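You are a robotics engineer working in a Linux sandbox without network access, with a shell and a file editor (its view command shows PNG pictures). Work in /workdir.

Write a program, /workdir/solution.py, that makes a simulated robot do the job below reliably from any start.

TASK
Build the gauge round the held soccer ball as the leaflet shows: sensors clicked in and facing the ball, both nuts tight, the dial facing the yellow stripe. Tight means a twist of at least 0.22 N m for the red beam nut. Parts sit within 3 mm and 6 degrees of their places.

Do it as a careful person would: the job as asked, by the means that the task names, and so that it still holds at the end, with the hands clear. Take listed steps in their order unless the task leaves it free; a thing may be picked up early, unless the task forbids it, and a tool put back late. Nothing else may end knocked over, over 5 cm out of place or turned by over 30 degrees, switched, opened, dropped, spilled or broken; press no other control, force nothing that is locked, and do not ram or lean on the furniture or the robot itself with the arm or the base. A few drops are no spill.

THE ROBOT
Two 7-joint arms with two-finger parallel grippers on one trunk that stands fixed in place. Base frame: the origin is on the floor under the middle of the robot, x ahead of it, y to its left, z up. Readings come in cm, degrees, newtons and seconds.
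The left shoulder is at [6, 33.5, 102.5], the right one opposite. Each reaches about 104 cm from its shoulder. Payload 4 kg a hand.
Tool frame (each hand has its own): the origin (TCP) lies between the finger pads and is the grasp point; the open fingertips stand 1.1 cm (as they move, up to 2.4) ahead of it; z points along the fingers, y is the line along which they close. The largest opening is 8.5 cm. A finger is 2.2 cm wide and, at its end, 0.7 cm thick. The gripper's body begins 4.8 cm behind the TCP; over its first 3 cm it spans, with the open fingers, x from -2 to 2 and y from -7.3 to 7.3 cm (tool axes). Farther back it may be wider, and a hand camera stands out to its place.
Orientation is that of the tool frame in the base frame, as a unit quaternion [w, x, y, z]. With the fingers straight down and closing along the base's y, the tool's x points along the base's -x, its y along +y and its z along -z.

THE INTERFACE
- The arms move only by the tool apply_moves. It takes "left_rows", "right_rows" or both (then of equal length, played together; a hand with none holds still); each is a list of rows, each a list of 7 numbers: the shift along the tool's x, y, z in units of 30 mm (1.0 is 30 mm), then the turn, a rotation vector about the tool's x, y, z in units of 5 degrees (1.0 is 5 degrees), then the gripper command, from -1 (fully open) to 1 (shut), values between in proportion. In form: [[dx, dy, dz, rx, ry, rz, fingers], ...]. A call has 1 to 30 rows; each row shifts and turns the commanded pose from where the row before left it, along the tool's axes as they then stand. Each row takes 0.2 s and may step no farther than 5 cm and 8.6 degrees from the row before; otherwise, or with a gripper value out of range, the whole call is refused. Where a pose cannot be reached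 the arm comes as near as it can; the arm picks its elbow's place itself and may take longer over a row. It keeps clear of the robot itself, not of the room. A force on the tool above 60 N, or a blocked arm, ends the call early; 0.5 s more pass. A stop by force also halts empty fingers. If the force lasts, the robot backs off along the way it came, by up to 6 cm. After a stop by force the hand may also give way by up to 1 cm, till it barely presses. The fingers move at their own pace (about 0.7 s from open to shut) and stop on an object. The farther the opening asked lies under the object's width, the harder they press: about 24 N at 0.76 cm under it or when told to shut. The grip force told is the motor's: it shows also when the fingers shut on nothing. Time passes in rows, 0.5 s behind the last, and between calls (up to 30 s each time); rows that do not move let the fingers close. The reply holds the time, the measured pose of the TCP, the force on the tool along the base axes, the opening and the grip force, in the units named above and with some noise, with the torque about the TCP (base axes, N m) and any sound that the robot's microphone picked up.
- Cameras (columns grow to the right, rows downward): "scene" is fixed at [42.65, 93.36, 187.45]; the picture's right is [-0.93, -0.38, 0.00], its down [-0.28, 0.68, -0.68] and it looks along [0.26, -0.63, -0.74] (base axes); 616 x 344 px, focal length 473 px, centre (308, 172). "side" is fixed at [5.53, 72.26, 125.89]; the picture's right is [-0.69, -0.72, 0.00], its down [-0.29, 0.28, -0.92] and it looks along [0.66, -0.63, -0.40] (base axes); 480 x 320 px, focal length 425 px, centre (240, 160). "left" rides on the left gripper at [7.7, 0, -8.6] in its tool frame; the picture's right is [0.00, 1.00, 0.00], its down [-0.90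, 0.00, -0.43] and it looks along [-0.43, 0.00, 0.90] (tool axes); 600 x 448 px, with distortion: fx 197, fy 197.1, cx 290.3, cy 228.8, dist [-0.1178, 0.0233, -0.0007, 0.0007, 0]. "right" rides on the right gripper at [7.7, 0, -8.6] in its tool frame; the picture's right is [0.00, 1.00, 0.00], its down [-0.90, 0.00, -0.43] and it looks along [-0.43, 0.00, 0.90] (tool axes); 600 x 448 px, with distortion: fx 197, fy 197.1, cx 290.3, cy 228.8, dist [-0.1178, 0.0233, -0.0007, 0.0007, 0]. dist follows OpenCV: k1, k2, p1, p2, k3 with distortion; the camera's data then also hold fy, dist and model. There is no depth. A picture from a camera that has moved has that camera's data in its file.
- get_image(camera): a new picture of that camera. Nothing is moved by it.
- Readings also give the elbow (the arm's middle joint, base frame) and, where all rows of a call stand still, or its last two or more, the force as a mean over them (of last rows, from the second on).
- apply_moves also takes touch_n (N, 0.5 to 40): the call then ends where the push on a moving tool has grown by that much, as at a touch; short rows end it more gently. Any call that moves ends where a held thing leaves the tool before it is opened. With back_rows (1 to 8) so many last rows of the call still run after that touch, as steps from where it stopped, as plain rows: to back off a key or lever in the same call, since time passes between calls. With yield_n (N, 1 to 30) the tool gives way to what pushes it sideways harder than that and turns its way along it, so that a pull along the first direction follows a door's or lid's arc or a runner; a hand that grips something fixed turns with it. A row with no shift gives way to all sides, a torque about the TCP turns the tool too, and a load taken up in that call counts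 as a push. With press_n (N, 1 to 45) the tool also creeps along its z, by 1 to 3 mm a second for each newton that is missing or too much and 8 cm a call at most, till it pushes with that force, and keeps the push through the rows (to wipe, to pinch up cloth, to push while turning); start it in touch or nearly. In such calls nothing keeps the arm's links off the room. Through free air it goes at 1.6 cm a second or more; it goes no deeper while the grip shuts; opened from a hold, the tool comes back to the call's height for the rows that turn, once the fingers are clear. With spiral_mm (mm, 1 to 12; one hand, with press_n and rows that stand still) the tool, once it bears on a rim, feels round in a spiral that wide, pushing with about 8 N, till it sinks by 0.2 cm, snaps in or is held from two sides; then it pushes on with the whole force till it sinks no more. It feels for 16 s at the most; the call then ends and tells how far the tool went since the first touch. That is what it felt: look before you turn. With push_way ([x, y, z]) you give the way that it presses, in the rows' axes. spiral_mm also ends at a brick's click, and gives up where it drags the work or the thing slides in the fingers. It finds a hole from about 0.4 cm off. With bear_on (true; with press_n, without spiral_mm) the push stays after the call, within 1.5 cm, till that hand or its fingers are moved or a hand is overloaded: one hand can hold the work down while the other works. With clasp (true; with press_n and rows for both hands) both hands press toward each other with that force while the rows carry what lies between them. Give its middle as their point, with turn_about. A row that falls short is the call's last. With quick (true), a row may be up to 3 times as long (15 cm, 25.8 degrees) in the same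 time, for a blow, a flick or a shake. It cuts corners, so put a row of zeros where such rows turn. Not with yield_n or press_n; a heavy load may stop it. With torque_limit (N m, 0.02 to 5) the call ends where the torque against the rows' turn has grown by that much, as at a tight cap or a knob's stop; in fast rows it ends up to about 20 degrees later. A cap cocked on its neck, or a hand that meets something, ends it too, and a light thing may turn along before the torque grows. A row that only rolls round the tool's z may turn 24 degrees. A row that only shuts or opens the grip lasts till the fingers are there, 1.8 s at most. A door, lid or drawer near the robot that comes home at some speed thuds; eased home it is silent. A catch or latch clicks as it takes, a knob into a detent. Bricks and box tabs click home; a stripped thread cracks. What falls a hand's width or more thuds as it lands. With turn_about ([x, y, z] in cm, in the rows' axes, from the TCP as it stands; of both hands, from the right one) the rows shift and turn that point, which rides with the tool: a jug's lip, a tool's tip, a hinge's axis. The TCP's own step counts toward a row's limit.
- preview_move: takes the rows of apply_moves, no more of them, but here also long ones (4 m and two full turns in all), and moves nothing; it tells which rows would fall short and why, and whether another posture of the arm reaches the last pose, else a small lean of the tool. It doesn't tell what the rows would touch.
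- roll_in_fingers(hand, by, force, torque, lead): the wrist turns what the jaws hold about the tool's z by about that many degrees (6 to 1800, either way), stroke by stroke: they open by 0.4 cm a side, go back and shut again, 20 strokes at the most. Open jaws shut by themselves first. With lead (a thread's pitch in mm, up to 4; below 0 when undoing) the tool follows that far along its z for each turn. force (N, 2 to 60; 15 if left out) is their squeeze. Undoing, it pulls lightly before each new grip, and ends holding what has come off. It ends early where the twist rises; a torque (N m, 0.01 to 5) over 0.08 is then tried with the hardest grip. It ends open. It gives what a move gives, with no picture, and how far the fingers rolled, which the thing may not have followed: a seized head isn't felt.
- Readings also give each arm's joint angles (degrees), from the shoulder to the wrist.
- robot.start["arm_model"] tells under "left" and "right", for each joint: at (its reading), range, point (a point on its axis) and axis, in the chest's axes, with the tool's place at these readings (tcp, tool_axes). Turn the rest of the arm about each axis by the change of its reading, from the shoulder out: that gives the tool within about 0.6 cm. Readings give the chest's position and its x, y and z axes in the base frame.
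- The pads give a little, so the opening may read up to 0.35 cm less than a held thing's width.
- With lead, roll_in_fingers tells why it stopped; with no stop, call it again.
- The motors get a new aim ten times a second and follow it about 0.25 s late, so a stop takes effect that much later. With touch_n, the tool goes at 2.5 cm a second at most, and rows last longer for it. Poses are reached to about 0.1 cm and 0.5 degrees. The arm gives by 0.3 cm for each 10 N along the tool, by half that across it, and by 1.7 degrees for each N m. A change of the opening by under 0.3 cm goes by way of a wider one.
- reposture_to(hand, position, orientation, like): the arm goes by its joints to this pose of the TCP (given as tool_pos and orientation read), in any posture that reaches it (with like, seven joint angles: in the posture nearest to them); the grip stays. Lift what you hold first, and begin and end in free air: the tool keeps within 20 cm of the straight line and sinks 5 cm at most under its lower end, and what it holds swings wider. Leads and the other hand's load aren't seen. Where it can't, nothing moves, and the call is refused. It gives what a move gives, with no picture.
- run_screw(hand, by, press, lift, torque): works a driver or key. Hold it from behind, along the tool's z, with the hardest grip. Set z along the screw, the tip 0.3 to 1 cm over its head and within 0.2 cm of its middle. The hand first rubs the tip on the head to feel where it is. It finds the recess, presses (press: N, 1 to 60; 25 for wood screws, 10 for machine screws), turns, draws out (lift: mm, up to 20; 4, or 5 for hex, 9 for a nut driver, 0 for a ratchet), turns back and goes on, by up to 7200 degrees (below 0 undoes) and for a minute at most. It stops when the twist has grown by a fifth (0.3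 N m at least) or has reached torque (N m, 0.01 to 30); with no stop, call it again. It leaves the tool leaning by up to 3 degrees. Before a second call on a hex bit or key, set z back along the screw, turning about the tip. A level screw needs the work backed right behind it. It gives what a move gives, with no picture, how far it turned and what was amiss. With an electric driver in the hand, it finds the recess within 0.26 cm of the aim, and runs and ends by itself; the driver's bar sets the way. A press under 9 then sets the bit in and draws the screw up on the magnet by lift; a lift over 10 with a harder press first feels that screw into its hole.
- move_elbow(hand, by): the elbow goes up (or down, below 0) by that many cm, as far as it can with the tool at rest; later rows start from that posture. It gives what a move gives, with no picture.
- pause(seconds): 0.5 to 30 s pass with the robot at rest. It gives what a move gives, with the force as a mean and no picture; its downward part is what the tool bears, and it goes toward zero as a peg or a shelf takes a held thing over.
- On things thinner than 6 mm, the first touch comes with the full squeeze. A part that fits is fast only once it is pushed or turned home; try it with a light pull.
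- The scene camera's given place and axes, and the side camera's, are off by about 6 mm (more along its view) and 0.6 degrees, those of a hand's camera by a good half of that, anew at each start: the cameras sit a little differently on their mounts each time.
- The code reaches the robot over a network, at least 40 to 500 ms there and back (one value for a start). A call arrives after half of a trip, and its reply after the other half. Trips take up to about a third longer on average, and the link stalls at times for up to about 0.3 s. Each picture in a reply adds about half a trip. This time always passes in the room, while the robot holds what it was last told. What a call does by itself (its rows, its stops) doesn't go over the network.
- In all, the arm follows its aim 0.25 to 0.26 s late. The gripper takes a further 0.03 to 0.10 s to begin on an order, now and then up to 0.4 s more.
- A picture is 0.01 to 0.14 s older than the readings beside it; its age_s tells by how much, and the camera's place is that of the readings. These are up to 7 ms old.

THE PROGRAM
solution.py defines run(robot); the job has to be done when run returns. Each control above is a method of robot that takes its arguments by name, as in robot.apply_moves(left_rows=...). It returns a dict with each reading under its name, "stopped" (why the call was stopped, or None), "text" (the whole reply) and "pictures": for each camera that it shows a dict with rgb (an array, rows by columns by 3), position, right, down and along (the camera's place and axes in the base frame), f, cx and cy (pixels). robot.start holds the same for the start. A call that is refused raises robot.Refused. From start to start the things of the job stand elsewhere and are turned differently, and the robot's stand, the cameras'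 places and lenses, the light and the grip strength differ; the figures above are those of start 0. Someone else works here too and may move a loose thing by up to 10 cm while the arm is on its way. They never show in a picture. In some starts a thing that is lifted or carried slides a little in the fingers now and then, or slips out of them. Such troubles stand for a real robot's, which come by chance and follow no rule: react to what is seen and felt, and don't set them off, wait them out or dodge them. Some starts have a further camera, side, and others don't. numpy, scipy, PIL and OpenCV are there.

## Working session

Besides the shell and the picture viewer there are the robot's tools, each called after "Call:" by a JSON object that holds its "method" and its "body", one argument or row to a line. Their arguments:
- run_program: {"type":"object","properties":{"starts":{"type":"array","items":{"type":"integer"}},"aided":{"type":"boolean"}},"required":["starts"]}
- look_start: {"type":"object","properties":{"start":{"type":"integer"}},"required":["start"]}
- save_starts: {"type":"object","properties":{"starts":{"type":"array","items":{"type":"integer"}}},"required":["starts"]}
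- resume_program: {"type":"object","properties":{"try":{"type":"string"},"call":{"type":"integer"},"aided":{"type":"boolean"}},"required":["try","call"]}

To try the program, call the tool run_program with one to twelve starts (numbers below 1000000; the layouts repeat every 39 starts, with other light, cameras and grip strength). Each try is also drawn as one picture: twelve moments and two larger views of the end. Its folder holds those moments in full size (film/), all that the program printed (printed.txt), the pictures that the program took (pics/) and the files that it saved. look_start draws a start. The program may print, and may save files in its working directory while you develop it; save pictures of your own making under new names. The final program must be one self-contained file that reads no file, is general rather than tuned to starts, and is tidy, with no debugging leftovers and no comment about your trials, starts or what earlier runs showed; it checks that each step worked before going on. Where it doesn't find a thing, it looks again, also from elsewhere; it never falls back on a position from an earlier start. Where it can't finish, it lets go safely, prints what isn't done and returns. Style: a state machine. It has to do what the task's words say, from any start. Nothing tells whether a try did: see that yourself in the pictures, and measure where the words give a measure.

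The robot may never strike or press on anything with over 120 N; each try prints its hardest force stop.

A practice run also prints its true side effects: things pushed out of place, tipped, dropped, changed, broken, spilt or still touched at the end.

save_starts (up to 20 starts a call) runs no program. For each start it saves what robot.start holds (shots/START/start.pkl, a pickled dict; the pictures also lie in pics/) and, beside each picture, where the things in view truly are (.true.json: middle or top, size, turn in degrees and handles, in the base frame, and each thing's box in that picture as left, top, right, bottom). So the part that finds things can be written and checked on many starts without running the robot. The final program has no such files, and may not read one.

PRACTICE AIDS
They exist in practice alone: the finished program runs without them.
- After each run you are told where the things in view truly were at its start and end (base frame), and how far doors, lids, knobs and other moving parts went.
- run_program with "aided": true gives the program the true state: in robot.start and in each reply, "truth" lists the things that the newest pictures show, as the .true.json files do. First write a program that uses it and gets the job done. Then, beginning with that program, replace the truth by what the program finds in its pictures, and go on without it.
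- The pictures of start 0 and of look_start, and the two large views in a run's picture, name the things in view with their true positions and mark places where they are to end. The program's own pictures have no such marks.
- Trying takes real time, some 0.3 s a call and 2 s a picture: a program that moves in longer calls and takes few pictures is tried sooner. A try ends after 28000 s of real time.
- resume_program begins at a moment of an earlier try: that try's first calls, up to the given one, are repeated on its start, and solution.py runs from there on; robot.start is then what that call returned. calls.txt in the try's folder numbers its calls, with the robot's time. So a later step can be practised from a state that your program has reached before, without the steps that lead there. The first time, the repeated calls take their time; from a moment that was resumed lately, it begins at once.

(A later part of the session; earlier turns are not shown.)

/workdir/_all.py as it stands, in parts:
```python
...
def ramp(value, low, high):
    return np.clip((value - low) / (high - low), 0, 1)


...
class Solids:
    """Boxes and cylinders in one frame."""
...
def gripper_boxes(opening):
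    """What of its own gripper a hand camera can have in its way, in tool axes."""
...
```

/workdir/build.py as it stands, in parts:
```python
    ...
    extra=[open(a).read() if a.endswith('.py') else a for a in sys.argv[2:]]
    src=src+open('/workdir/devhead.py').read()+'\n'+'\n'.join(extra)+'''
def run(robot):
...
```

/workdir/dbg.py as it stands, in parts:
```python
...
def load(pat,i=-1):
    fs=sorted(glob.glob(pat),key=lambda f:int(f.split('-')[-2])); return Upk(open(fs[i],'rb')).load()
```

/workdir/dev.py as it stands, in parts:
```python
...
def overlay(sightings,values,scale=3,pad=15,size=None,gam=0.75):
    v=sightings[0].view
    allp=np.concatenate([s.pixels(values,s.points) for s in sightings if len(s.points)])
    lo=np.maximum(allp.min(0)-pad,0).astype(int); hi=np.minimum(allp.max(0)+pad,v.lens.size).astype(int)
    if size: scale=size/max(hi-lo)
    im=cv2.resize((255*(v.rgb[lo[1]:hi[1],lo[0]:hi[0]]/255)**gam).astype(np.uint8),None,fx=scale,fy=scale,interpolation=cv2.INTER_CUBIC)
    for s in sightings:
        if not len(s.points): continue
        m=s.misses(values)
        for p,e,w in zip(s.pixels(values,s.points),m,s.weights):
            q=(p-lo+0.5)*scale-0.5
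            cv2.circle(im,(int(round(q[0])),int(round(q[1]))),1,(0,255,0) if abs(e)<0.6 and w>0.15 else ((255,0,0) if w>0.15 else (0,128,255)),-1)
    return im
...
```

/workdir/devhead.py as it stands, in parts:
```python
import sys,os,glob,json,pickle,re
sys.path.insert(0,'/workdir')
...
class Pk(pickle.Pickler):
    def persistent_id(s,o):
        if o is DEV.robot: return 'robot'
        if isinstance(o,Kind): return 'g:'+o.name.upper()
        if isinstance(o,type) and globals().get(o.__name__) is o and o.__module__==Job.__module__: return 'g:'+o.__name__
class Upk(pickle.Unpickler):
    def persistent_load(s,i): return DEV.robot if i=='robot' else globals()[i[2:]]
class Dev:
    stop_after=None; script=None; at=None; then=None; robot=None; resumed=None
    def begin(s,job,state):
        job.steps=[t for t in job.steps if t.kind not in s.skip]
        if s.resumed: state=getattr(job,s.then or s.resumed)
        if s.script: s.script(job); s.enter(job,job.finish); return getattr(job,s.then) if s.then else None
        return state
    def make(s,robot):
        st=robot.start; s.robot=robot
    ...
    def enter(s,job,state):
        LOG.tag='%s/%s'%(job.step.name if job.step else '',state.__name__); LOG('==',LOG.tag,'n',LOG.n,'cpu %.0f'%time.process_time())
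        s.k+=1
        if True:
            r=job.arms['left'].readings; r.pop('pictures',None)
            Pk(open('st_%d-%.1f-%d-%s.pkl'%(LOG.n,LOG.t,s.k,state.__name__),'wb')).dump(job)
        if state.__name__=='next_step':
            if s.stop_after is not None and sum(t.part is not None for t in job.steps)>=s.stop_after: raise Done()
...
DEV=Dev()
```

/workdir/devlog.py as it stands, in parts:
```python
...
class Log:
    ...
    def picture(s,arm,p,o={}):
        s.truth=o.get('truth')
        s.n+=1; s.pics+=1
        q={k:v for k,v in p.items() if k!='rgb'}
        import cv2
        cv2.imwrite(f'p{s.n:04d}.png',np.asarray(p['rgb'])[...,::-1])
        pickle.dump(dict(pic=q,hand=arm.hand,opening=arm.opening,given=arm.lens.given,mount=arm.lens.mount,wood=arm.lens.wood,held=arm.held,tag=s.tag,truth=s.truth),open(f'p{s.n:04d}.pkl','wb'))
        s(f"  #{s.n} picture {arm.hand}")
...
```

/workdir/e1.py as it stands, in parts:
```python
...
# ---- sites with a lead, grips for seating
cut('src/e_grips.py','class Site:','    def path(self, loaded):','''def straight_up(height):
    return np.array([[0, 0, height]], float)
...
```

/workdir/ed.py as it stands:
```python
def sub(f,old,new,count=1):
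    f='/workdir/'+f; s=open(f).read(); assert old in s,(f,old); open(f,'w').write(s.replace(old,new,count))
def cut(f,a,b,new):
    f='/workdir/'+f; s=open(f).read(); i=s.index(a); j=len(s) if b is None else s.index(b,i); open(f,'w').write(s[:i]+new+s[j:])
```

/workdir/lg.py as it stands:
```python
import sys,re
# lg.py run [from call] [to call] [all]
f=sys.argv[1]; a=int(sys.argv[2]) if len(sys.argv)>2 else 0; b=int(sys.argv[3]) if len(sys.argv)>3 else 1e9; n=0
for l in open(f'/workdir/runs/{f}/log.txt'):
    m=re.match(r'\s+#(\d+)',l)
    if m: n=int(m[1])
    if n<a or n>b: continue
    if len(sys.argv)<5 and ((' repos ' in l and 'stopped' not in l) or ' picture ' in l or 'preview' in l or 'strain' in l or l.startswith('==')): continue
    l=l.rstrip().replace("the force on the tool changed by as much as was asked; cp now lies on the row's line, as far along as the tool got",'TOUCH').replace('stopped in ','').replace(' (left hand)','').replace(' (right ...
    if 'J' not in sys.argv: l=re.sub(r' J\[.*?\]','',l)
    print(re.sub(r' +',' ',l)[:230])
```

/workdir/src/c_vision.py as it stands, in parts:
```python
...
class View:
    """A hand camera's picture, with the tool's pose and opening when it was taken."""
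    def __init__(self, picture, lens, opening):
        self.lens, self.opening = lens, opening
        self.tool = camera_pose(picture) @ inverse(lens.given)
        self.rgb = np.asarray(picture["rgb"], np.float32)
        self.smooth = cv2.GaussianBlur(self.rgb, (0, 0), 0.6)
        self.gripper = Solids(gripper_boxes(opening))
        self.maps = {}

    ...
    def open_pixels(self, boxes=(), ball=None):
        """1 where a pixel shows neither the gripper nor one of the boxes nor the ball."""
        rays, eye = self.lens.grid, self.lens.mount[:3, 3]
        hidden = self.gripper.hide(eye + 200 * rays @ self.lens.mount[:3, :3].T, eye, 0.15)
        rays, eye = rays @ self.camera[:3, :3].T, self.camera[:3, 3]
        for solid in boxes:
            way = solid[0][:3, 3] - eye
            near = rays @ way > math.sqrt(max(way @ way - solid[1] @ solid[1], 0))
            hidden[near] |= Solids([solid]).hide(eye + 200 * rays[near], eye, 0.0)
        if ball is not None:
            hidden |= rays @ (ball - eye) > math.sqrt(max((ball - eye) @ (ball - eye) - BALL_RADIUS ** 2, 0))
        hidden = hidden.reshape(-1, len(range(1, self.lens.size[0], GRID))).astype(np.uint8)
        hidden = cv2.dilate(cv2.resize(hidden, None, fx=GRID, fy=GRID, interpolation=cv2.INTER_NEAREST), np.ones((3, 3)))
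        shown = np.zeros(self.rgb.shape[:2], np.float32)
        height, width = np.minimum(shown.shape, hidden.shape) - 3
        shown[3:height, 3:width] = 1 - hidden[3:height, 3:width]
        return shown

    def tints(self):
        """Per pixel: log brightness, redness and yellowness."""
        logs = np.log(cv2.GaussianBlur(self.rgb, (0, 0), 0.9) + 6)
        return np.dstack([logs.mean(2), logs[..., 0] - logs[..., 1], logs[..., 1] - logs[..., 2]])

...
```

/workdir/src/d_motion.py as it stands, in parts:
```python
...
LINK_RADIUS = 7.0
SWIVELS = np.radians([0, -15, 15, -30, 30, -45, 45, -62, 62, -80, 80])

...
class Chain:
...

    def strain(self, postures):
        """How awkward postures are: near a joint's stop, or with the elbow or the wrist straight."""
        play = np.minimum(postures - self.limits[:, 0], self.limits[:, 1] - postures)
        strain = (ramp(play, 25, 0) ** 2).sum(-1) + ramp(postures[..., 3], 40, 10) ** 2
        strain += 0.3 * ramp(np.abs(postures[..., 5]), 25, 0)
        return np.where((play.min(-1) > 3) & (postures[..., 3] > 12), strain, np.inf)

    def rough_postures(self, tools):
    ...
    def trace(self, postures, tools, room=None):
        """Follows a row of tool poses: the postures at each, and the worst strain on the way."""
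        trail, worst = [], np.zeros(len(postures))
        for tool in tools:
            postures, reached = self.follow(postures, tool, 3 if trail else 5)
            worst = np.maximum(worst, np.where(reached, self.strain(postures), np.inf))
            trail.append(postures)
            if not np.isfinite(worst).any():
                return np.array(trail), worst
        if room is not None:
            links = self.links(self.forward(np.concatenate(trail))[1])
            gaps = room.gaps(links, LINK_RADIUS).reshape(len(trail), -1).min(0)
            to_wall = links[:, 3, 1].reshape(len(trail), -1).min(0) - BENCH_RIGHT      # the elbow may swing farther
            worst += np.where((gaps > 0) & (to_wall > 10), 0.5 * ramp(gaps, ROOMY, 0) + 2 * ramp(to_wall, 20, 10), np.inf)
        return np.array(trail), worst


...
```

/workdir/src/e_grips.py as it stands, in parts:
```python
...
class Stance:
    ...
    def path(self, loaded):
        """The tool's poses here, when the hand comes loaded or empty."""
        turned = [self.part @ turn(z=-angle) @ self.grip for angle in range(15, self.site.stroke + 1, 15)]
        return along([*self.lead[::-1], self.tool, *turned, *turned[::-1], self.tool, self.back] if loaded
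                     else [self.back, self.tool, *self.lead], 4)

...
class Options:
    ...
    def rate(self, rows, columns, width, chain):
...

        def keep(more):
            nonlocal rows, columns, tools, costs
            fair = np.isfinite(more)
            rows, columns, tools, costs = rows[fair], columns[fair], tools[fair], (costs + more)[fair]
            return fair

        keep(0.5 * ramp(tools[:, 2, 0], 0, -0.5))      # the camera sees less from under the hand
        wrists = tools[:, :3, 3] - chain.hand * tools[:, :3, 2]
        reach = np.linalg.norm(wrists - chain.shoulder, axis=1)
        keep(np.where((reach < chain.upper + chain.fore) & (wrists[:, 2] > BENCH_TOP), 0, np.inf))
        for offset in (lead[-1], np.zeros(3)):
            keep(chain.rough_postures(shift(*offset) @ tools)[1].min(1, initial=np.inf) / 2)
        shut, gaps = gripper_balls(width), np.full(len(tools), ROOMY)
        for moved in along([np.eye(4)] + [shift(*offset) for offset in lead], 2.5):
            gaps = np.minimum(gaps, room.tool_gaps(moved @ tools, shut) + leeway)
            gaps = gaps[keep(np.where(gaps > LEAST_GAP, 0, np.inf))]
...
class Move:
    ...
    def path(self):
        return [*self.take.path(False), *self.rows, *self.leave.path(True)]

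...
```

```bash
cd /workdir; cat > /tmp/e.py <<'EOF'
from ed import *
sub('src/d_motion.py','''    def strain(self, postures):
        """How awkward postures are: near a joint's stop, or with the elbow or the wrist straight."""
        play = np.minimum(postures - self.limits[:, 0], self.limits[:, 1] - postures)
        strain = (ramp(play, 25, 0) ** 2).sum(-1) + ramp(postures[..., 3], 40, 10) ** 2
        strain += 0.3 * ramp(np.abs(postures[..., 5]), 25, 0)
        return np.where((play.min(-1) > 3) & (postures[..., 3] > 12), strain, np.inf)
''','''    def play(self, postures):
        """How far each joint is from its nearer stop."""
        return np.minimum(postures - self.limits[:, 0], self.limits[:, 1] - postures)

    def strain(self, postures, least_play=LEAST_PLAY):
        """How awkward postures are: near a joint's stop, or with the elbow or the wrist straight."""
        play = self.play(postures)
        strain = (ramp(play, 25, 0) ** 2).sum(-1) + ramp(postures[..., 3], 40, 10) ** 2
        strain += 0.3 * ramp(np.abs(postures[..., 5]), 25, 0)
        return np.where((play > least_play).all(-1), strain, np.inf)
''')
sub('src/d_motion.py','''        trail, worst = [], np.zeros(len(postures))
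''','''        trail, worst = [], np.zeros(len(postures))
        least_play = np.minimum(self.play(postures) - 1, LEAST_PLAY)
''')
sub('src/d_motion.py','''self.strain(postures), np.inf))
            trail''','''self.strain(postures, least_play), np.inf))
            trail''')
sub('src/d_motion.py','''SWIVELS =''','''LEAST_PLAY = np.array([3, 3, 3, 10, 3, 3, 3])      # what a path leaves each joint before its stop
SWIVELS =''')
sub('src/e_grips.py','''        wrists = tools''','''        keep(self.site.stroke / 25 * np.hypot(*tools[:, :2, 2].T) ** 2)     # a leaning hand swings wide
        wrists = tools''')
sub('src/c_vision.py','''        self.rgb = np.asarray(picture["rgb"], np.float32)
        self.smooth = cv2.GaussianBlur(self.rgb, (0, 0), 0.6)
''','''        self.smooth = cv2.GaussianBlur(np.asarray(picture["rgb"], np.float32), (0, 0), 0.6)
''')
sub('src/c_vision.py','self.rgb.shape[:2]','self.smooth.shape[:2]')
sub('src/c_vision.py','cv2.GaussianBlur(self.rgb, (0, 0), 0.9)','cv2.GaussianBlur(self.smooth, (0, 0), 0.67)')
sub('dev.py','v.rgb[lo','v.smooth[lo')
sub('devhead.py','''        if o is DEV.robot: return 'robot'
''','''        if o is DEV.robot: return 'robot'
        if isinstance(o,View):
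            if not hasattr(o,'file'):
                DEV.k+=1; o.file=os.path.abspath('view%d.pkl'%DEV.k)
                pickle.dump((o.smooth.astype(np.float16),o.tool,o.opening),open(o.file,'wb'))
            return (o.file,o.lens)
''')
sub('devhead.py','''    def persistent_load(s,i): return DEV.robot if i=='robot' else globals()[i[2:]]
''','''    seen={}
    def persistent_load(s,i):
        if isinstance(i,tuple):
            if (id(s),i[0]) not in s.seen:
                v=View.__new__(View); sm,v.tool,v.opening=pickle.load(open(i[0],'rb')); v.smooth=sm.astype(np.float32)
                v.file,v.lens=i; v.maps={}; v.gripper=Solids(gripper_boxes(v.opening)); s.__dict__.setdefault('mine',{})
                return s.mine.setdefault(i[0],v)
        return DEV.robot if i=='robot' else globals()[i[2:]]
''')
sub('devhead.py',"""'cpu %.0f'%time.process_time())""","""'cpu %.0f'%time.process_time(),'mem',resource.getrusage(0).ru_maxrss//1000)""")
sub('devhead.py','import sys,os,glob,json,pickle,re','import sys,os,glob,json,pickle,re,resource')
EOF
python3 /tmp/e.py 2>&1 || PYTHONPATH=. python3 /tmp/e.py; grep -n "\.rgb" src/*.py; python3 build.py dev "DEV.skip=(SPACER,CARRIER,SENSOR)"; (timeout 400 python3 fake.py 0 > f0.txt 2>&1 &) ; timeout 400 python3 fake.py 5 > f1.txt 2>&1; sleep 10; for f in f0 f1; do grep -E "^plan|SETBACK|SHORT|robot time|Error|finish" $f.txt | cut -c1-220; done
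```

```text
robot time 309.5841331212724 cpu 57.074857939
plan True 0 left 4.40 0.09 p[71.7 16.9 76.9] yaw-19 pitch0 camup 4.80 -> p[ 70.4 -27.3  89.2] yaw-0 pitch90 camup 4.80
plan True 0 left 3.64 0.29 p[65.7 26.8 76.9] yaw-26 pitch0 camup 4.80 -> p[70.4  7.7 87.2] yaw0 pitch90 camup 4.80
plan True 0 left 8.39 1.31 p[69.7 34.  76.5] yaw4 pitch50 camup 4.80 -> p[ 71.8  -6.8 105.7] yaw-90 pitch50 camup 4.80
plan True 0 right 6.07 0.15 p[ 55.7 -29.4  77.2] yaw105 pitch20 camup 5.20 -> p[ 71.7 -27.5 108. ] yaw45 pitch20 camup 5.20
plan True 0 left 6.32 0.26 p[54.3 11.8 77.2] yaw92 pitch30 camup 5.20 -> p[ 71.5   7.5 108. ] yaw30 pitch30 camup 5.20
plan True 0 left 5.78 0.00 p[58.3 -2.6 77.7] yaw-67 pitch60 camup 4.40 -> p[ 71.5  -8.5 107.1] yaw-75 pitch60 camup 4.40
plan True 0 right 4.04 0.02 p[ 56.7 -49.9  83.4] yaw-4 pitch30 camup 7.40 -> p[ 71.3  -9.8 111. ] yaw0 pitch30 camup 7.40
== /finish n 150 cpu 57 mem 315
robot time 324.00766221307305 cpu 55.788408809
plan True 0 left 4.80 0.09 p[69.5 19.5 76.9] yaw-24 pitch0 camup 4.00 -> p[ 70.4 -27.3  89.2] yaw-0 pitch90 camup 4.80
plan True 0 left 4.10 0.30 p[69.8 24.9 77.9] yaw-27 pitch0 camup 4.00 -> p[69.4  7.7 87.2] yaw0 pitch90 camup 4.80
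plan True 0 left 8.23 1.24 p[69.5 29.8 76.5] yaw-0 pitch50 camup 4.80 -> p[ 71.8  -6.8 105.7] yaw-90 pitch50 camup 4.80
plan True 0 right 5.94 0.15 p[ 60.6 -31.4  77.2] yaw99 pitch20 camup 5.20 -> p[ 71.7 -27.5 108. ] yaw45 pitch20 camup 5.20
plan True 0 left 5.93 0.27 p[58.4 11.8 77.2] yaw30 pitch30 camup 5.20 -> p[ 71.5   7.5 108. ] yaw30 pitch30 camup 5.20
plan True 0 right 5.88 0.00 p[60.3  2.1 77.6] yaw-18 pitch70 camup 4.40 -> p[ 70.5  -9.5 107. ] yaw-15 pitch70 camup 4.40
plan True 0 right 4.05 0.06 p[ 59.1 -52.4  83.1] yaw0 pitch40 camup 7.40 -> p[ 71.3  -9.8 110.7] yaw0 pitch40 camup 7.40
== /finish n 152 cpu 56 mem 316
```

Call:
{"method": "run_program", "body": {
  "starts": [4,5,6,7,8,9],
  "aided": true
}}

```text
start 4: the program ran to its end; ended at 192 s after 72 calls; force stops 0; side effects: frame post1 is still touched; picture: runs/017_start4/film.png
truly, at the start (base frame, cm): profile post middle [73.8, 17.4, 75.5], turned -85.0 degrees; square spacer middle [82.7, -32.1, 77.0], turned -57.0 degrees; sensor carrier middle [66.2, -38.6, 75.3], turned -84.0 degrees; profile post middle [74.2, 25.7, 75.5], turned -89.0 degrees; square spacer middle [81.0, -47.6, 77.0], turned -97.0 degrees; sensor carrier middle [64.3, -54.9, 75.3], turned -110.0 degrees; gauge beam middle [76.2, 32.3, 74.8], turned 5.0 degrees; gauge bush middle [58.5, -9.9, 75.2], turned -122.0 degrees; dial gauge middle [55.6, -53.8, 80.4], turned -90.0 degrees; distance sensor middle [55.5, -41.7, 79.3], turned -90.0 degrees; red beam nut middle [58.1, 10.1, 74.9], turned -97.0 degrees; distance sensor middle [55.5, -47.2, 79.3], turned -90.0 degrees; red beam nut middle [57.2, -33.9, 74.9], turned -77.0 degrees; soccer ball middle [71.8, -9.8, 90.1], turned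 150.0 degrees; gauge block middle [55.5, -47.7, 76.1], turned -90.0 degrees
truly, at the end (base frame, cm): profile post middle [71.8, -27.3, 90.5], turned -90.0 degrees; square spacer middle [82.7, -32.1, 77.0], turned -57.0 degrees; sensor carrier middle [66.2, -38.6, 75.3], turned -84.0 degrees; profile post middle [73.6, 8.0, 95.1], turned -92.0 degrees; square spacer middle [81.0, -47.6, 77.0], turned -97.0 degrees; sensor carrier middle [64.3, -54.9, 75.3], turned -110.0 degrees; gauge beam middle [76.2, 32.3, 74.8], turned 5.0 degrees; gauge bush middle [58.5, -9.9, 75.2], turned -122.0 degrees; dial gauge middle [55.6, -53.8, 80.4], turned -90.0 degrees; distance sensor middle [55.5, -41.7, 79.3], turned -90.0 degrees; red beam nut middle [58.1, 10.1, 74.9], turned -97.0 degrees; distance sensor middle [55.5, -47.2, 79.3], turned -90.0 degrees; red beam nut middle [57.2, -33.9, 74.9], turned -77.0 degrees; soccer ball middle [71.8, -9.8, 90.1], turned 150.0 degrees; gauge block middle [55.5, -47.7, 76.1], turned -90.0 degrees; leaflet middle [108.2, 27.2, 87.3], turned -90.0 degrees
left post: it does not go into its place

start 5: the program crashed; ended at 157 s after 74 calls; force stops 0; side effects: none; picture: runs/017_start5/film.png
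truly, at the start (base frame, cm): profile post middle [70.8, 19.6, 75.5], turned -87.0 degrees; square spacer middle [78.0, -39.1, 77.0], turned -73.0 degrees; sensor carrier middle [67.4, -38.0, 75.3], turned -101.0 degrees; profile post middle [73.1, 24.9, 75.5], turned -90.0 degrees; square spacer middle [74.1, -45.4, 77.0], turned -82.0 degrees; sensor carrier middle [75.2, -55.3, 75.3], turned -64.0 degrees; gauge beam middle [72.5, 29.8, 74.8], turned 0.0 degrees; gauge bush middle [61.6, 1.7, 75.2], turned -93.0 degrees; dial gauge middle [59.6, -52.4, 80.4], turned -90.0 degrees; distance sensor middle [59.6, -40.3, 79.3], turned -90.0 degrees; red beam nut middle [58.7, 12.0, 74.9], turned -75.0 degrees; distance sensor middle [59.6, -45.8, 79.3], turned -90.0 degrees; red beam nut middle [60.6, -31.2, 74.9], turned -81.0 degrees; soccer ball middle [71.8, -9.8, 90.1], turned 150.0 degrees
truly, at the end (base frame, cm): profile post middle [71.8, -27.3, 90.5], turned -90.0 degrees; square spacer middle [78.0, -39.1, 77.0], turned -73.0 degrees; sensor carrier middle [67.4, -38.0, 75.3], turned -101.0 degrees; profile post middle [71.8, 7.7, 90.5], turned -90.0 degrees; square spacer middle [74.1, -45.4, 77.0], turned -82.0 degrees; sensor carrier middle [75.2, -55.3, 75.3], turned -64.0 degrees; gauge beam middle [72.5, 29.8, 74.8], turned 0.0 degrees; gauge bush middle [61.6, 1.7, 75.2], turned -93.0 degrees; dial gauge middle [59.6, -52.4, 80.4], turned -90.0 degrees; distance sensor middle [59.6, -40.3, 79.3], turned -90.0 degrees; red beam nut middle [58.7, 12.0, 74.9], turned -75.0 degrees; distance sensor middle [59.6, -45.8, 79.3], turned -90.0 degrees; red beam nut middle [60.6, -31.2, 74.9], turned -81.0 degrees; soccer ball middle [71.8, -9.8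, 90.1], turned 150.0 degrees; gauge block middle [59.6, -46.3, 76.1], turned -90.0 degrees
Traceback (most recent call last):
  File "solution.py", line 2087, in run
    try: job.run()
         ~~~~~~~^^
  File "solution.py", line 1662, in run
    state = state()
  File "solution.py", line 1769, in plan
    moves = sorted((move for part in loose for move in finder(part)), key=lambda move: move.cost)
  File "solution.py", line 1769, in <genexpr>
    moves = sorted((move for part in loose for move in finder(part)), key=lambda move: move.cost)
                                                       ~~~~~~^^^^^^
  File "solution.py", line 1805, in detours
    legs[hand, site] = there, (Options(kind, stop, arm.chain, wanted).by_pose() + there.least + kind.grips[2]).min(1)
                               ~~~~~~~~~~~~~~~~~~~~~~~~~~~~~~~~~~~~~~~~~~~~~~^^
  File "solution.py", line 1160, in by_pose
    return self.costs.reshape(len(self.grips), len(self.site.poses), -1).min(2).T
           ~~~~~~~~~~~~~~~~~~^^^^^^^^^^^^^^^^^^^^^^^^^^^^^^^^^^^^^^^^^^^
ValueError: cannot reshape array of size 0 into shape (608,0,newaxis)

start 6: the program ran to its end; ended at 841 s after 328 calls; force stops 0; side effects: frame bush is still touched; picture: runs/017_start6/film.png
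truly, at the start (base frame, cm): profile post middle [80.8, 16.8, 75.5], turned -88.0 degrees; square spacer middle [78.0, -37.9, 77.0], turned -105.0 degrees; sensor carrier middle [67.9, -40.1, 75.3], turned -87.0 degrees; profile post middle [69.5, 24.5, 75.5], turned -85.0 degrees; square spacer middle [75.2, -45.4, 77.0], turned -64.0 degrees; sensor carrier middle [66.8, -54.9, 75.3], turned -85.0 degrees; gauge beam middle [77.2, 31.4, 74.8], turned 1.0 degrees; gauge bush middle [55.1, -10.8, 75.2], turned -130.0 degrees; dial gauge middle [56.7, -53.6, 80.4], turned -97.0 degrees; distance sensor middle [58.1, -41.6, 79.3], turned -97.0 degrees; red beam nut middle [60.7, 13.5, 74.9], turned -82.0 degrees; distance sensor middle [57.5, -47.0, 79.3], turned -97.0 degrees; red beam nut middle [57.3, -30.9, 74.9], turned -75.0 degrees; soccer ball middle [71.8, -9.8, 90.1], turned 150.0 degrees
truly, at the end (base frame, cm): profile post middle [71.8, 7.7, 90.5], turned -90.0 degrees; square spacer middle [78.0, -37.9, 77.0], turned -105.0 degrees; sensor carrier middle [67.9, -40.1, 75.3], turned -87.0 degrees; profile post middle [71.8, -27.3, 90.5], turned -90.0 degrees; square spacer middle [75.2, -45.4, 77.0], turned -64.0 degrees; sensor carrier middle [66.8, -54.9, 75.3], turned -85.0 degrees; gauge beam middle [71.8, -9.8, 103.8], turned -90.0 degrees; gauge bush middle [55.0, -10.9, 75.2], turned -131.0 degrees; dial gauge middle [56.7, -53.6, 80.4], turned -97.0 degrees; distance sensor middle [58.1, -41.6, 79.3], turned -97.0 degrees; red beam nut middle [71.8, 7.6, 105.5], turned -98.0 degrees; distance sensor middle [57.5, -47.0, 79.3], turned -97.0 degrees; red beam nut middle [71.8, -27.3, 105.5], turned -160.0 degrees; soccer ball middle [71.8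, -9.8, 90.1], turned 150.0 degrees; gauge block middle [57.4, -47.5, 76.1], turned -97.0 degrees
bush: the fingers did not close on it

start 7: the program ran to its end; ended at 149 s after 56 calls; force stops 0; side effects: frame post0 is still touched; picture: runs/017_start7/film.png
truly, at the start (base frame, cm): profile post middle [76.5, 16.0, 75.5], turned -98.0 degrees; square spacer middle [78.2, -37.6, 77.0], turned -116.0 degrees; sensor carrier middle [66.2, -37.8, 75.3], turned -110.0 degrees; profile post middle [77.6, 25.5, 75.5], turned -92.0 degrees; square spacer middle [81.4, -46.5, 77.0], turned -60.0 degrees; sensor carrier middle [66.4, -54.8, 75.3], turned -92.0 degrees; gauge beam middle [77.4, 36.4, 74.8], turned -4.0 degrees; gauge bush middle [59.1, -2.4, 75.2], turned -58.0 degrees; dial gauge middle [57.2, -52.0, 80.4], turned -92.0 degrees; distance sensor middle [57.7, -39.9, 79.3], turned -92.0 degrees; red beam nut middle [56.0, 12.1, 74.9], turned -86.0 degrees; distance sensor middle [57.4, -45.4, 79.3], turned -92.0 degrees; red beam nut middle [58.3, -30.5, 74.9], turned -104.0 degrees; soccer ball middle [71.8, -9.8, 90.1], turned 150.0 degrees; gauge block middle [57.4, -45.9, 76.1], turned -92.0 degrees
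truly, at the end (base frame, cm): profile post middle [75.8, -25.3, 94.3], turned -82.0 degrees; square spacer middle [78.2, -37.6, 77.0], turned -116.0 degrees; sensor carrier middle [66.2, -37.8, 75.3], turned -110.0 degrees; profile post middle [77.6, 25.5, 75.5], turned -92.0 degrees; square spacer middle [81.4, -46.5, 77.0], turned -60.0 degrees; sensor carrier middle [66.4, -54.8, 75.3], turned -92.0 degrees; gauge beam middle [77.4, 36.4, 74.8], turned -4.0 degrees; gauge bush middle [59.1, -2.4, 75.2], turned -58.0 degrees; dial gauge middle [57.2, -52.0, 80.4], turned -92.0 degrees; distance sensor middle [57.7, -39.9, 79.3], turned -92.0 degrees; red beam nut middle [56.0, 12.1, 74.9], turned -86.0 degrees; distance sensor middle [57.4, -45.4, 79.3], turned -92.0 degrees; red beam nut middle [58.3, -30.5, 74.9], turned -104.0 degrees; soccer ball middle [71.8, -9.8, 90.1], turned 150.0 degrees; gauge block middle [57.4, -45.9, 76.1], turned -92.0 degrees
right post: it does not go into its place

start 8: the program ran to its end; ended at 148 s after 54 calls; force stops 0; side effects: frame post0 is still touched; picture: runs/017_start8/film.png
truly, at the start (base frame, cm): profile post middle [70.3, 17.5, 75.5], turned -93.0 degrees; square spacer middle [79.5, -36.4, 77.0], turned -124.0 degrees; sensor carrier middle [67.3, -38.1, 75.3], turned -86.0 degrees; profile post middle [68.0, 24.6, 75.5], turned -85.0 degrees; square spacer middle [82.7, -47.0, 77.0], turned -121.0 degrees; sensor carrier middle [68.6, -54.6, 75.3], turned -125.0 degrees; gauge beam middle [74.3, 33.4, 74.8], turned -8.0 degrees; gauge bush middle [62.2, -0.2, 75.2], turned -107.0 degrees; dial gauge middle [56.2, -48.7, 80.4], turned -100.0 degrees; distance sensor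 middle [58.3, -36.8, 79.3], turned -100.0 degrees; red beam nut middle [61.7, 10.0, 74.9], turned -85.0 degrees; distance sensor middle [57.3, -42.2, 79.3], turned -100.0 degrees; red beam nut middle [58.3, -28.8, 74.9], turned -90.0 degrees; soccer ball middle [71.8, -9.8, 90.1], turned 150.0 degrees; gauge block middle [57.2, -42.7, 76.1], turned -100.0 degrees
truly, at the end (base frame, cm): profile post middle [74.0, -27.0, 95.0], turned -86.0 degrees; square spacer middle [79.5, -36.4, 77.0], turned -124.0 degrees; sensor carrier middle [67.3, -38.1, 75.3], turned -86.0 degrees; profile post middle [68.0, 24.6, 75.5], turned -85.0 degrees; square spacer middle [82.7, -47.0, 77.0], turned -121.0 degrees; sensor carrier middle [68.6, -54.6, 75.3], turned -125.0 degrees; gauge beam middle [74.3, 33.4, 74.8], turned -8.0 degrees; gauge bush middle [62.2, -0.2, 75.2], turned -107.0 degrees; dial gauge middle [56.2, -48.7, 80.4], turned -100.0 degrees; distance sensor middle [58.3, -36.8, 79.3], turned -100.0 degrees; red beam nut middle [61.7, 10.0, 74.9], turned -85.0 degrees; distance sensor middle [57.3, -42.2, 79.3], turned -100.0 degrees; red beam nut middle [58.3, -28.8, 74.9], turned -90.0 degrees; soccer ball middle [71.8, -9.8, 90.1], turned 150.0 degrees; gauge block middle [57.2, -42.7, 76.1], turned -100.0 degrees
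right post: it does not go into its place

start 9: the program ran to its end; ended at 122 s after 68 calls; force stops 0; side effects: none; picture: runs/017_start9/film.png
truly, at the start (base frame, cm): profile post middle [78.7, 17.4, 75.5], turned -89.0 degrees; square spacer middle [86.0, -35.6, 77.0], turned -118.0 degrees; sensor carrier middle [65.8, -38.1, 75.3], turned -86.0 degrees; profile post middle [69.4, 24.2, 75.5], turned -86.0 degrees; square spacer middle [75.9, -43.1, 77.0], turned -56.0 degrees; sensor carrier middle [69.2, -55.8, 75.3], turned -86.0 degrees; gauge beam middle [75.0, 35.1, 74.8], turned -9.0 degrees; gauge bush middle [59.6, 0.6, 75.2], turned -86.0 degrees; dial gauge middle [56.4, -49.9, 80.4], turned -99.0 degrees; distance sensor middle [58.2, -38.0, 79.3], turned -99.0 degrees; red beam nut middle [55.0, 10.3, 74.9], turned -73.0 degrees; distance sensor middle [57.4, -43.4, 79.3], turned -99.0 degrees; red beam nut middle [55.5, -30.4, 74.9], turned -94.0 degrees; soccer ball middle [71.8, -9.8, 90.1], turned 150.0 degrees; gauge block middle [57.3, -43.9, 76.1], turned -99.0 degrees
truly, at the end (base frame, cm): profile post middle [71.8, -27.3, 90.5], turned -90.0 degrees; square spacer middle [86.0, -35.6, 77.0], turned -118.0 degrees; sensor carrier middle [65.8, -38.1, 75.3], turned -86.0 degrees; profile post middle [71.8, 7.7, 90.5], turned -90.0 degrees; square spacer middle [75.9, -43.1, 77.0], turned -56.0 degrees; sensor carrier middle [69.2, -55.8, 75.3], turned -86.0 degrees; gauge beam middle [75.0, 35.1, 74.8], turned -9.0 degrees; gauge bush middle [59.6, 0.6, 75.2], turned -86.0 degrees; dial gauge middle [56.4, -49.9, 80.4], turned -99.0 degrees; distance sensor middle [58.2, -38.0, 79.3],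 turned -99.0 degrees; red beam nut middle [55.0, 10.3, 74.9], turned -73.0 degrees; distance sensor middle [57.4, -43.4, 79.3], turned -99.0 degrees; red beam nut middle [55.5, -30.4, 74.9], turned -94.0 degrees; soccer ball middle [71.8, -9.8, 90.1], turned 150.0 degrees; gauge block middle [57.3, -43.9, 76.1], turned -99.0 degrees
beam: no way to take it to its place
```

```bash
cd /workdir; python3 lg.py 017_start7 34 | cut -c1-260; python3 lg.py 017_start8 34| cut -c1-260;  python3 lg.py 017_start4 50| cut -c1-260
```

```text
 #34 t40.8 l apply7 p[55.59 26.14 94.16] F[0.9 0.2 -0.1] T[-0.01 0.02 0.02] w8.52/0.0
calib [-0.15 -0.01 0.05 -0.01 -0. 0.19 0.07 0.23 -0.35 0.01 0.44 0.04 -0.13 -0.1 0.09 0.02 0.22 0.02] [0.01 0.01 0.02 0.02 0.02 0.03 0.01 0.01 0.02 0.03 0.03 0.03 0.01 0.01 0.01 0.02 0.02 0.03] 0.83 [71.7 -9.77 75.25][-0. -0. 0.]
plan True 0 left 4.54 0.13 p[73.2 16.5 76.9] yaw-35 pitch0 camup 4.80 -> p[ 70.3 -27.3 87.2] yaw0 pitch90 camup 4.80
 #36 t50.3 l apply1 p[55.65 26.12 94.15] F[-0.17 0.4 0.24] T[0.02 0.02 0.03] w4.86/0.0
 #38 t53.0 l apply7 p[ 40.13 32.02 111.93] F[0.3 0.0 -0.6] T[-0.01 0.06 0.0] w4.86/0.1
 #40 t59.0 l apply14 p[73.42 16.23 84.91] F[1.0 -0.2 0.5] T[-0.05 0.04 -0.01] w4.86/0.1
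 match approach [ 0.11 -0.03 -0. ][0. 0. 0.4] sup 0.82 n 130 sc 0.74 ERR [ 0.11 -0.02 -0. ] tilt 90/90
 #42 t63.6 l apply5 {touch_n: 6} p[73.18 16.44 76.81] F[0.1 -0.7 -0.5] T[0.0 0.0 -0.01] w4.86/0.0
 match between [ 0.01 0. -0.01][0. 0. 0.] sup 0.77 n 188 sc 0.79 ERR [ 0.12 -0.02 -0.02] tilt 90/90
 #44 t65.0 l apply1 p[73.22 16.43 76.85] F[0.16 0.08 0.42] T[-0.01 -0.25 -0.01] w3.01/24.7
 #45 t71.8 l apply30 p[ 65.48 -23.08 103.34] F[0.2 -0.4 -1.4] T[-0.01 0.06 0.0] w3.01/24.5
 #46 t74.2 l apply9 p[ 70.08 -27.28 95.12] F[0.6 -0.3 -3.1] T[-0.02 0.04 -0.01] w3.01/24.7
 match hold [ 0. -0.01 0.24][0. 0.9 0.5] sup 0.92 n 66 sc 0.30 ERR [0.09 0.01 0.12] tilt 0/1 prior [-0.1 0.03 0.1 ]
 #48 t75.3 l apply1 p[ 69.96 -27.34 95.06] F[0.4 0.2 -2.2] T[0.01 0.06 -0.03] w3.01/24.8
 #49 t77.9 l apply10 {touch_n: 5} p[ 70.08 -27.25 92.19] F[-0.3 0.6 0.0] T[0.0 -0.02 0.0] w3.01/24.3 row 6: TOUCH
height 5.12
 #50 t95.1 l apply3 {press_n: 12 spiral_mm: 5} p[ 70.71 -27.13 91.85] F[0.13 -0.68 5.29] T[0.06 0.13 -0.01] w3.01/24.8 the left tool went since the first touch: [0.61 0.13 -0.34]
height 4.78
 #51 t96.3 l apply6 {touch_n: 5} p[ 70.67 -27.08 91.85] F[-0.2 -1.2 0.6] T[-0.06 0.0 0.01] w3.01/25.5 row 2: TOUCH
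height 4.78
 #52 t113.5 l apply3 {press_n: 12 spiral_mm: 5} p[ 71.28 -26.86 91.67] F[0.58 -1.94 5.37] T[-0.2 0.18 0.04] w3.01/24.4 the left tool went since the first touch: [0.59 0.22 -0.19]
height 4.60
 #53 t114.8 l apply6 {touch_n: 5} p[ 71.38 -26.82 91.59] F[1.1 -0.5 0.9] T[-0.09 -0.09 0.02] w3.01/24.8 row 2: TOUCH
height 4.54
 #54 t132.0 l apply3 {press_n: 12 spiral_mm: 5} p[ 71.19 -26.41 91.54] F[1.63 -0.92 5.39] T[-0.03 0.05 0.02] w3.01/24.6 the left tool went since the first touch: [-0.2 0.43 -0.06]
height 4.48
 #55 t133.2 l apply6 {touch_n: 5} p[ 71.3 -26.41 91.4 ] F[0.3 0.4 0.8] T[0.05 0.07 0.0] w3.01/25.1 row 2: TOUCH
height 4.34
 #56 t148.7 l apply3 {press_n: 12 spiral_mm: 5} p[ 72.58 -25.76 90.6 ] F[1.66 -0.28 4.77] T[0.03 0.08 0.01] w3.01/24.3 row 3: it sank and bears again or is held from two sides the left tool went since the first touch: [1.24 0.59 -
height 3.55
SETBACK it does not go into its place
 #34 t43.9 l apply7 p[55.86 26.1 94.21] F[0.2 0.2 -0.1] T[0.0 0.02 0.01] w8.5/0.0
calib [-0.14 0.11 -0.02 -0. 0. 0.4 -0.05 -0.08 0.21 -0.31 0.14 -0.15 -0.36 0.05 -0.44 -0.22 0.74 -0.43] [0.01 0.01 0.02 0.02 0.02 0.03 0.01 0.01 0.02 0.03 0.03 0.03 0.01 0.01 0.01 0.02 0.03 0.03] 0.85 [71.71 -9.8 75.18][-0. 0. 0.1
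plan True 0 left 4.56 0.11 p[69. 17.6 76.9] yaw-30 pitch0 camup 4.80 -> p[ 70.3 -27.3 89.2] yaw0 pitch90 camup 4.80
 #36 t53.7 l apply1 p[55.9 26.09 94.16] F[0.15 -0.04 0.21] T[-0.01 -0.01 -0.01] w4.84/0.0
 #38 t56.1 l apply5 p[69. 17.6 84.79] F[-0.3 -0.6 -0.7] T[0.03 0.0 -0.04] w4.84/0.0
 match approach [-0.28 0.09 -0.05][-0.1 0.1 -0.3] sup 0.62 n 113 sc 0.72 ERR [-0.28 0.08 -0.05] tilt 90/90
 #40 t60.9 l apply5 {touch_n: 6} p[68.75 17.71 76.78] F[-0.3 1.0 -0.4] T[0.0 -0.02 -0.02] w4.84/0.1
 match between [-0. 0.01 -0. ][-0. 0. 0.] sup 0.54 n 147 sc 0.74 ERR [-0.28 0.09 -0.05] tilt 90/90
 #42 t62.8 l apply1 p[68.78 17.69 76.83] F[0.19 -0.09 0.07] T[-0.01 -0.01 0.02] w3.01/27.4
 #43 t69.6 l apply30 p[ 65.84 -24.39 99.11] F[-0.1 0.2 -1.4] T[0.0 -0.02 0.03] w3.01/27.9
 #44 t71.5 l apply6 p[ 70.49 -27.24 97.1 ] F[-0.7 0.3 -2.7] T[0.0 0.06 -0.02] w3.01/28.1
 match hold [0. 0.01 0.27][-0. 0.6 -0.1] sup 0.91 n 72 sc 0.31 ERR [ 0.15 0.01 -0.29] tilt 0/1 prior [-0.11 0.01 -0.31]
 #46 t72.7 l apply1 p[ 70.25 -27.27 97.18] F[-0.7 0.1 -2.0] T[0.01 0.0 -0.01] w3.01/27.3
 #47 t75.5 l apply11 {touch_n: 5} p[ 70.14 -27.31 93.95] F[0.8 0.7 -1.2] T[0.05 -0.03 -0.01] w3.01/28.3 row 6: TOUCH
height 4.73
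 #48 t92.7 l apply3 {press_n: 12 spiral_mm: 5} p[ 70.37 -26.87 93.77] F[0.49 0.01 5.33] T[-0.15 0.17 -0.05] w3.01/28.0 the left tool went since the first touch: [0.23 0.48 -0.19]
height 4.55
 #49 t93.9 l apply6 {touch_n: 5} p[ 70.5 -26.98 93.71] F[0.8 0.1 0.1] T[0.01 -0.06 0.01] w3.01/27.5 row 2: TOUCH
height 4.51
 #50 t111.3 l apply3 {press_n: 12 spiral_mm: 5} p[ 71.17 -26.8 93.42] F[0.52 -0.91 5.24] T[-0.03 0.1 -0.02] w3.01/27.9 the left tool went since the first touch: [0.65 0.18 -0.25]
height 4.22
 #51 t112.5 l apply6 {touch_n: 5} p[ 71.17 -26.84 93.41] F[0.4 -2.3 0.4] T[-0.22 -0.06 0.02] w3.01/27.4 row 2: TOUCH
height 4.21
 #52 t129.8 l apply3 {press_n: 12 spiral_mm: 5} p[ 71.46 -27.14 93.15] F[1.04 -2.11 5.39] T[0.28 -0.3 -0.07] w3.01/27.8 the left tool went since the first touch: [0.3 -0.31 -0.24]
height 3.97
 #53 t131.1 l apply6 {touch_n: 5} p[ 71.38 -27.14 93.18] F[-0.5 -0.8 0.4] T[-0.08 0.02 -0.02] w3.01/27.9 row 2: TOUCH
height 4.01
 #54 t148.4 l apply3 {press_n: 12 spiral_mm: 5} p[ 72.02 -27.1 92.87] F[1.13 -0.54 5.27] T[0.29 0.04 -0.05] w3.01/27.6 the left tool went since the first touch: [0.64 0.05 -0.3]
height 3.71
SETBACK it does not go into its place
 #50 t81.5 l apply1 p[ 70.37 -27.37 88.91] F[-0.11 0.03 0.23] T[-0.04 -0.01 0.01] w4.77/0.0
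 #51 t83.1 l apply5 p[ 62.47 -27.41 89.12] F[0.6 0.6 -1.0] T[-0.01 -0.02 0.02] w4.77/0.0
 match inspect [ 0.04 -0.07 -0.02][-0.1 -0.2 0. ] sup 0.94 n 133 sc 0.33 ERR [-0.09 -0.13 -0.01] tilt 0/0
plan True 0 left 3.47 0.30 p[70.9 25.6 76.9] yaw-123 pitch0 camdown 4.80 -> p[70.3 7.6 87.2] yaw0 pitch90 camup 4.80
 #53 t87.1 l apply1 p[ 62.46 -27.38 89.07] F[-0.11 -0.11 0.07] T[-0.02 -0.03 0.0] w4.77/0.0
 #55 t90.7 l apply3 p[ 62.38 -27.4 97.01] F[-0.2 0.7 -0.1] T[-0.02 0.0 0.0] w4.77/0.2
 #57 t102.2 l apply12 p[71.16 25.62 85.37] F[0.2 0.7 0.6] T[0.02 0.0 0.0] w4.77/0.1
 match approach [-0.32 -0.12 -0. ][0.3 0.2 0.2] sup 0.77 n 126 sc 0.78 ERR [-0.32 -0.12 -0.01] tilt 90/90
 #59 t107.1 l apply5 {touch_n: 6} p[70.31 25.34 76.55] F[-1.1 -0.3 0.0] T[0.02 0.02 0.0] w4.77/0.2
 match between [ 0. -0.01 -0.01][-0. -0. -0.1] sup 0.76 n 188 sc 0.80 ERR [-0.32 -0.12 -0.01] tilt 90/90
 #61 t109.3 l apply1 p[70.34 25.34 76.63] F[-0.19 0.35 0.33] T[-0.06 -0.21 0.06] w2.99/21.0
 #62 t115.8 l apply27 p[70.04 7.72 94.6 ] F[-0.7 0.1 -2.3] T[-0.04 0.07 0.01] w2.99/21.2
 match hold [-0.01 -0. 0.5 ][-0. -1.1 -0.1] sup 0.99 n 74 sc 0.38 ERR [ 0.02 -0.06 -0.07] tilt 1/1 prior [-0.55 -0.07 -0.04]
 #64 t117.0 l apply1 p[70.22 7.55 94.94] F[-0.5 0.2 -2.2] T[0.03 0.07 0.0] w2.99/21.2
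 #65 t119.7 l apply10 {touch_n: 5} p[70.04 7.58 91.87] F[-0.4 0.4 0.6] T[0.02 0.02 -0.04] w2.99/20.7 row 6: TOUCH
height 4.94
 #66 t136.9 l apply3 {press_n: 12 spiral_mm: 5} p[70.11 8.02 91.67] F[0.5 0.21 5.38] T[-0.05 0.05 -0.02] w2.99/20.5 the left tool went since the first touch: [0.1 0.44 -0.21]
height 4.74
 #67 t138.1 l apply6 {touch_n: 5} p[70.15 7.97 91.59] F[0.5 -1.2 0.0] T[-0.07 0.04 -0.03] w2.99/20.0 row 2: TOUCH
height 4.66
 #68 t155.4 l apply3 {press_n: 12 spiral_mm: 5} p[70.14 7.37 91.47] F[0.35 -1.96 5.38] T[0.08 -0.24 0.03] w2.99/21.2 the left tool went since the first touch: [0.04 -0.59 -0.12]
height 4.56
 #69 t156.6 l apply6 {touch_n: 5} p[70.23 7.43 91.46] F[1.4 0.0 0.5] T[-0.05 -0.06 -0.01] w2.99/20.9 row 2: TOUCH
height 4.56
 #70 t173.8 l apply3 {press_n: 12 spiral_mm: 5} p[70.61 7.8 91.22] F[1.21 1.49 5.32] T[0.05 0.06 0.01] w2.99/21.4 the left tool went since the first touch: [0.41 0.4 -0.22]
height 4.32
 #71 t175.0 l apply6 {touch_n: 5} p[70.66 7.76 91.19] F[0.6 -0.1 0.3] T[-0.05 -0.03 0.02] w2.99/20.9 row 2: TOUCH
height 4.28
 #72 t192.2 l apply3 {press_n: 12 spiral_mm: 5} p[71.18 8.07 90.98] F[1.06 -1.05 5.42] T[-0.36 0.24 0.01] w2.99/21.3 the left tool went since the first touch: [0.53 0.28 -0.21]
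height 4.06
SETBACK it does not go into its place
```

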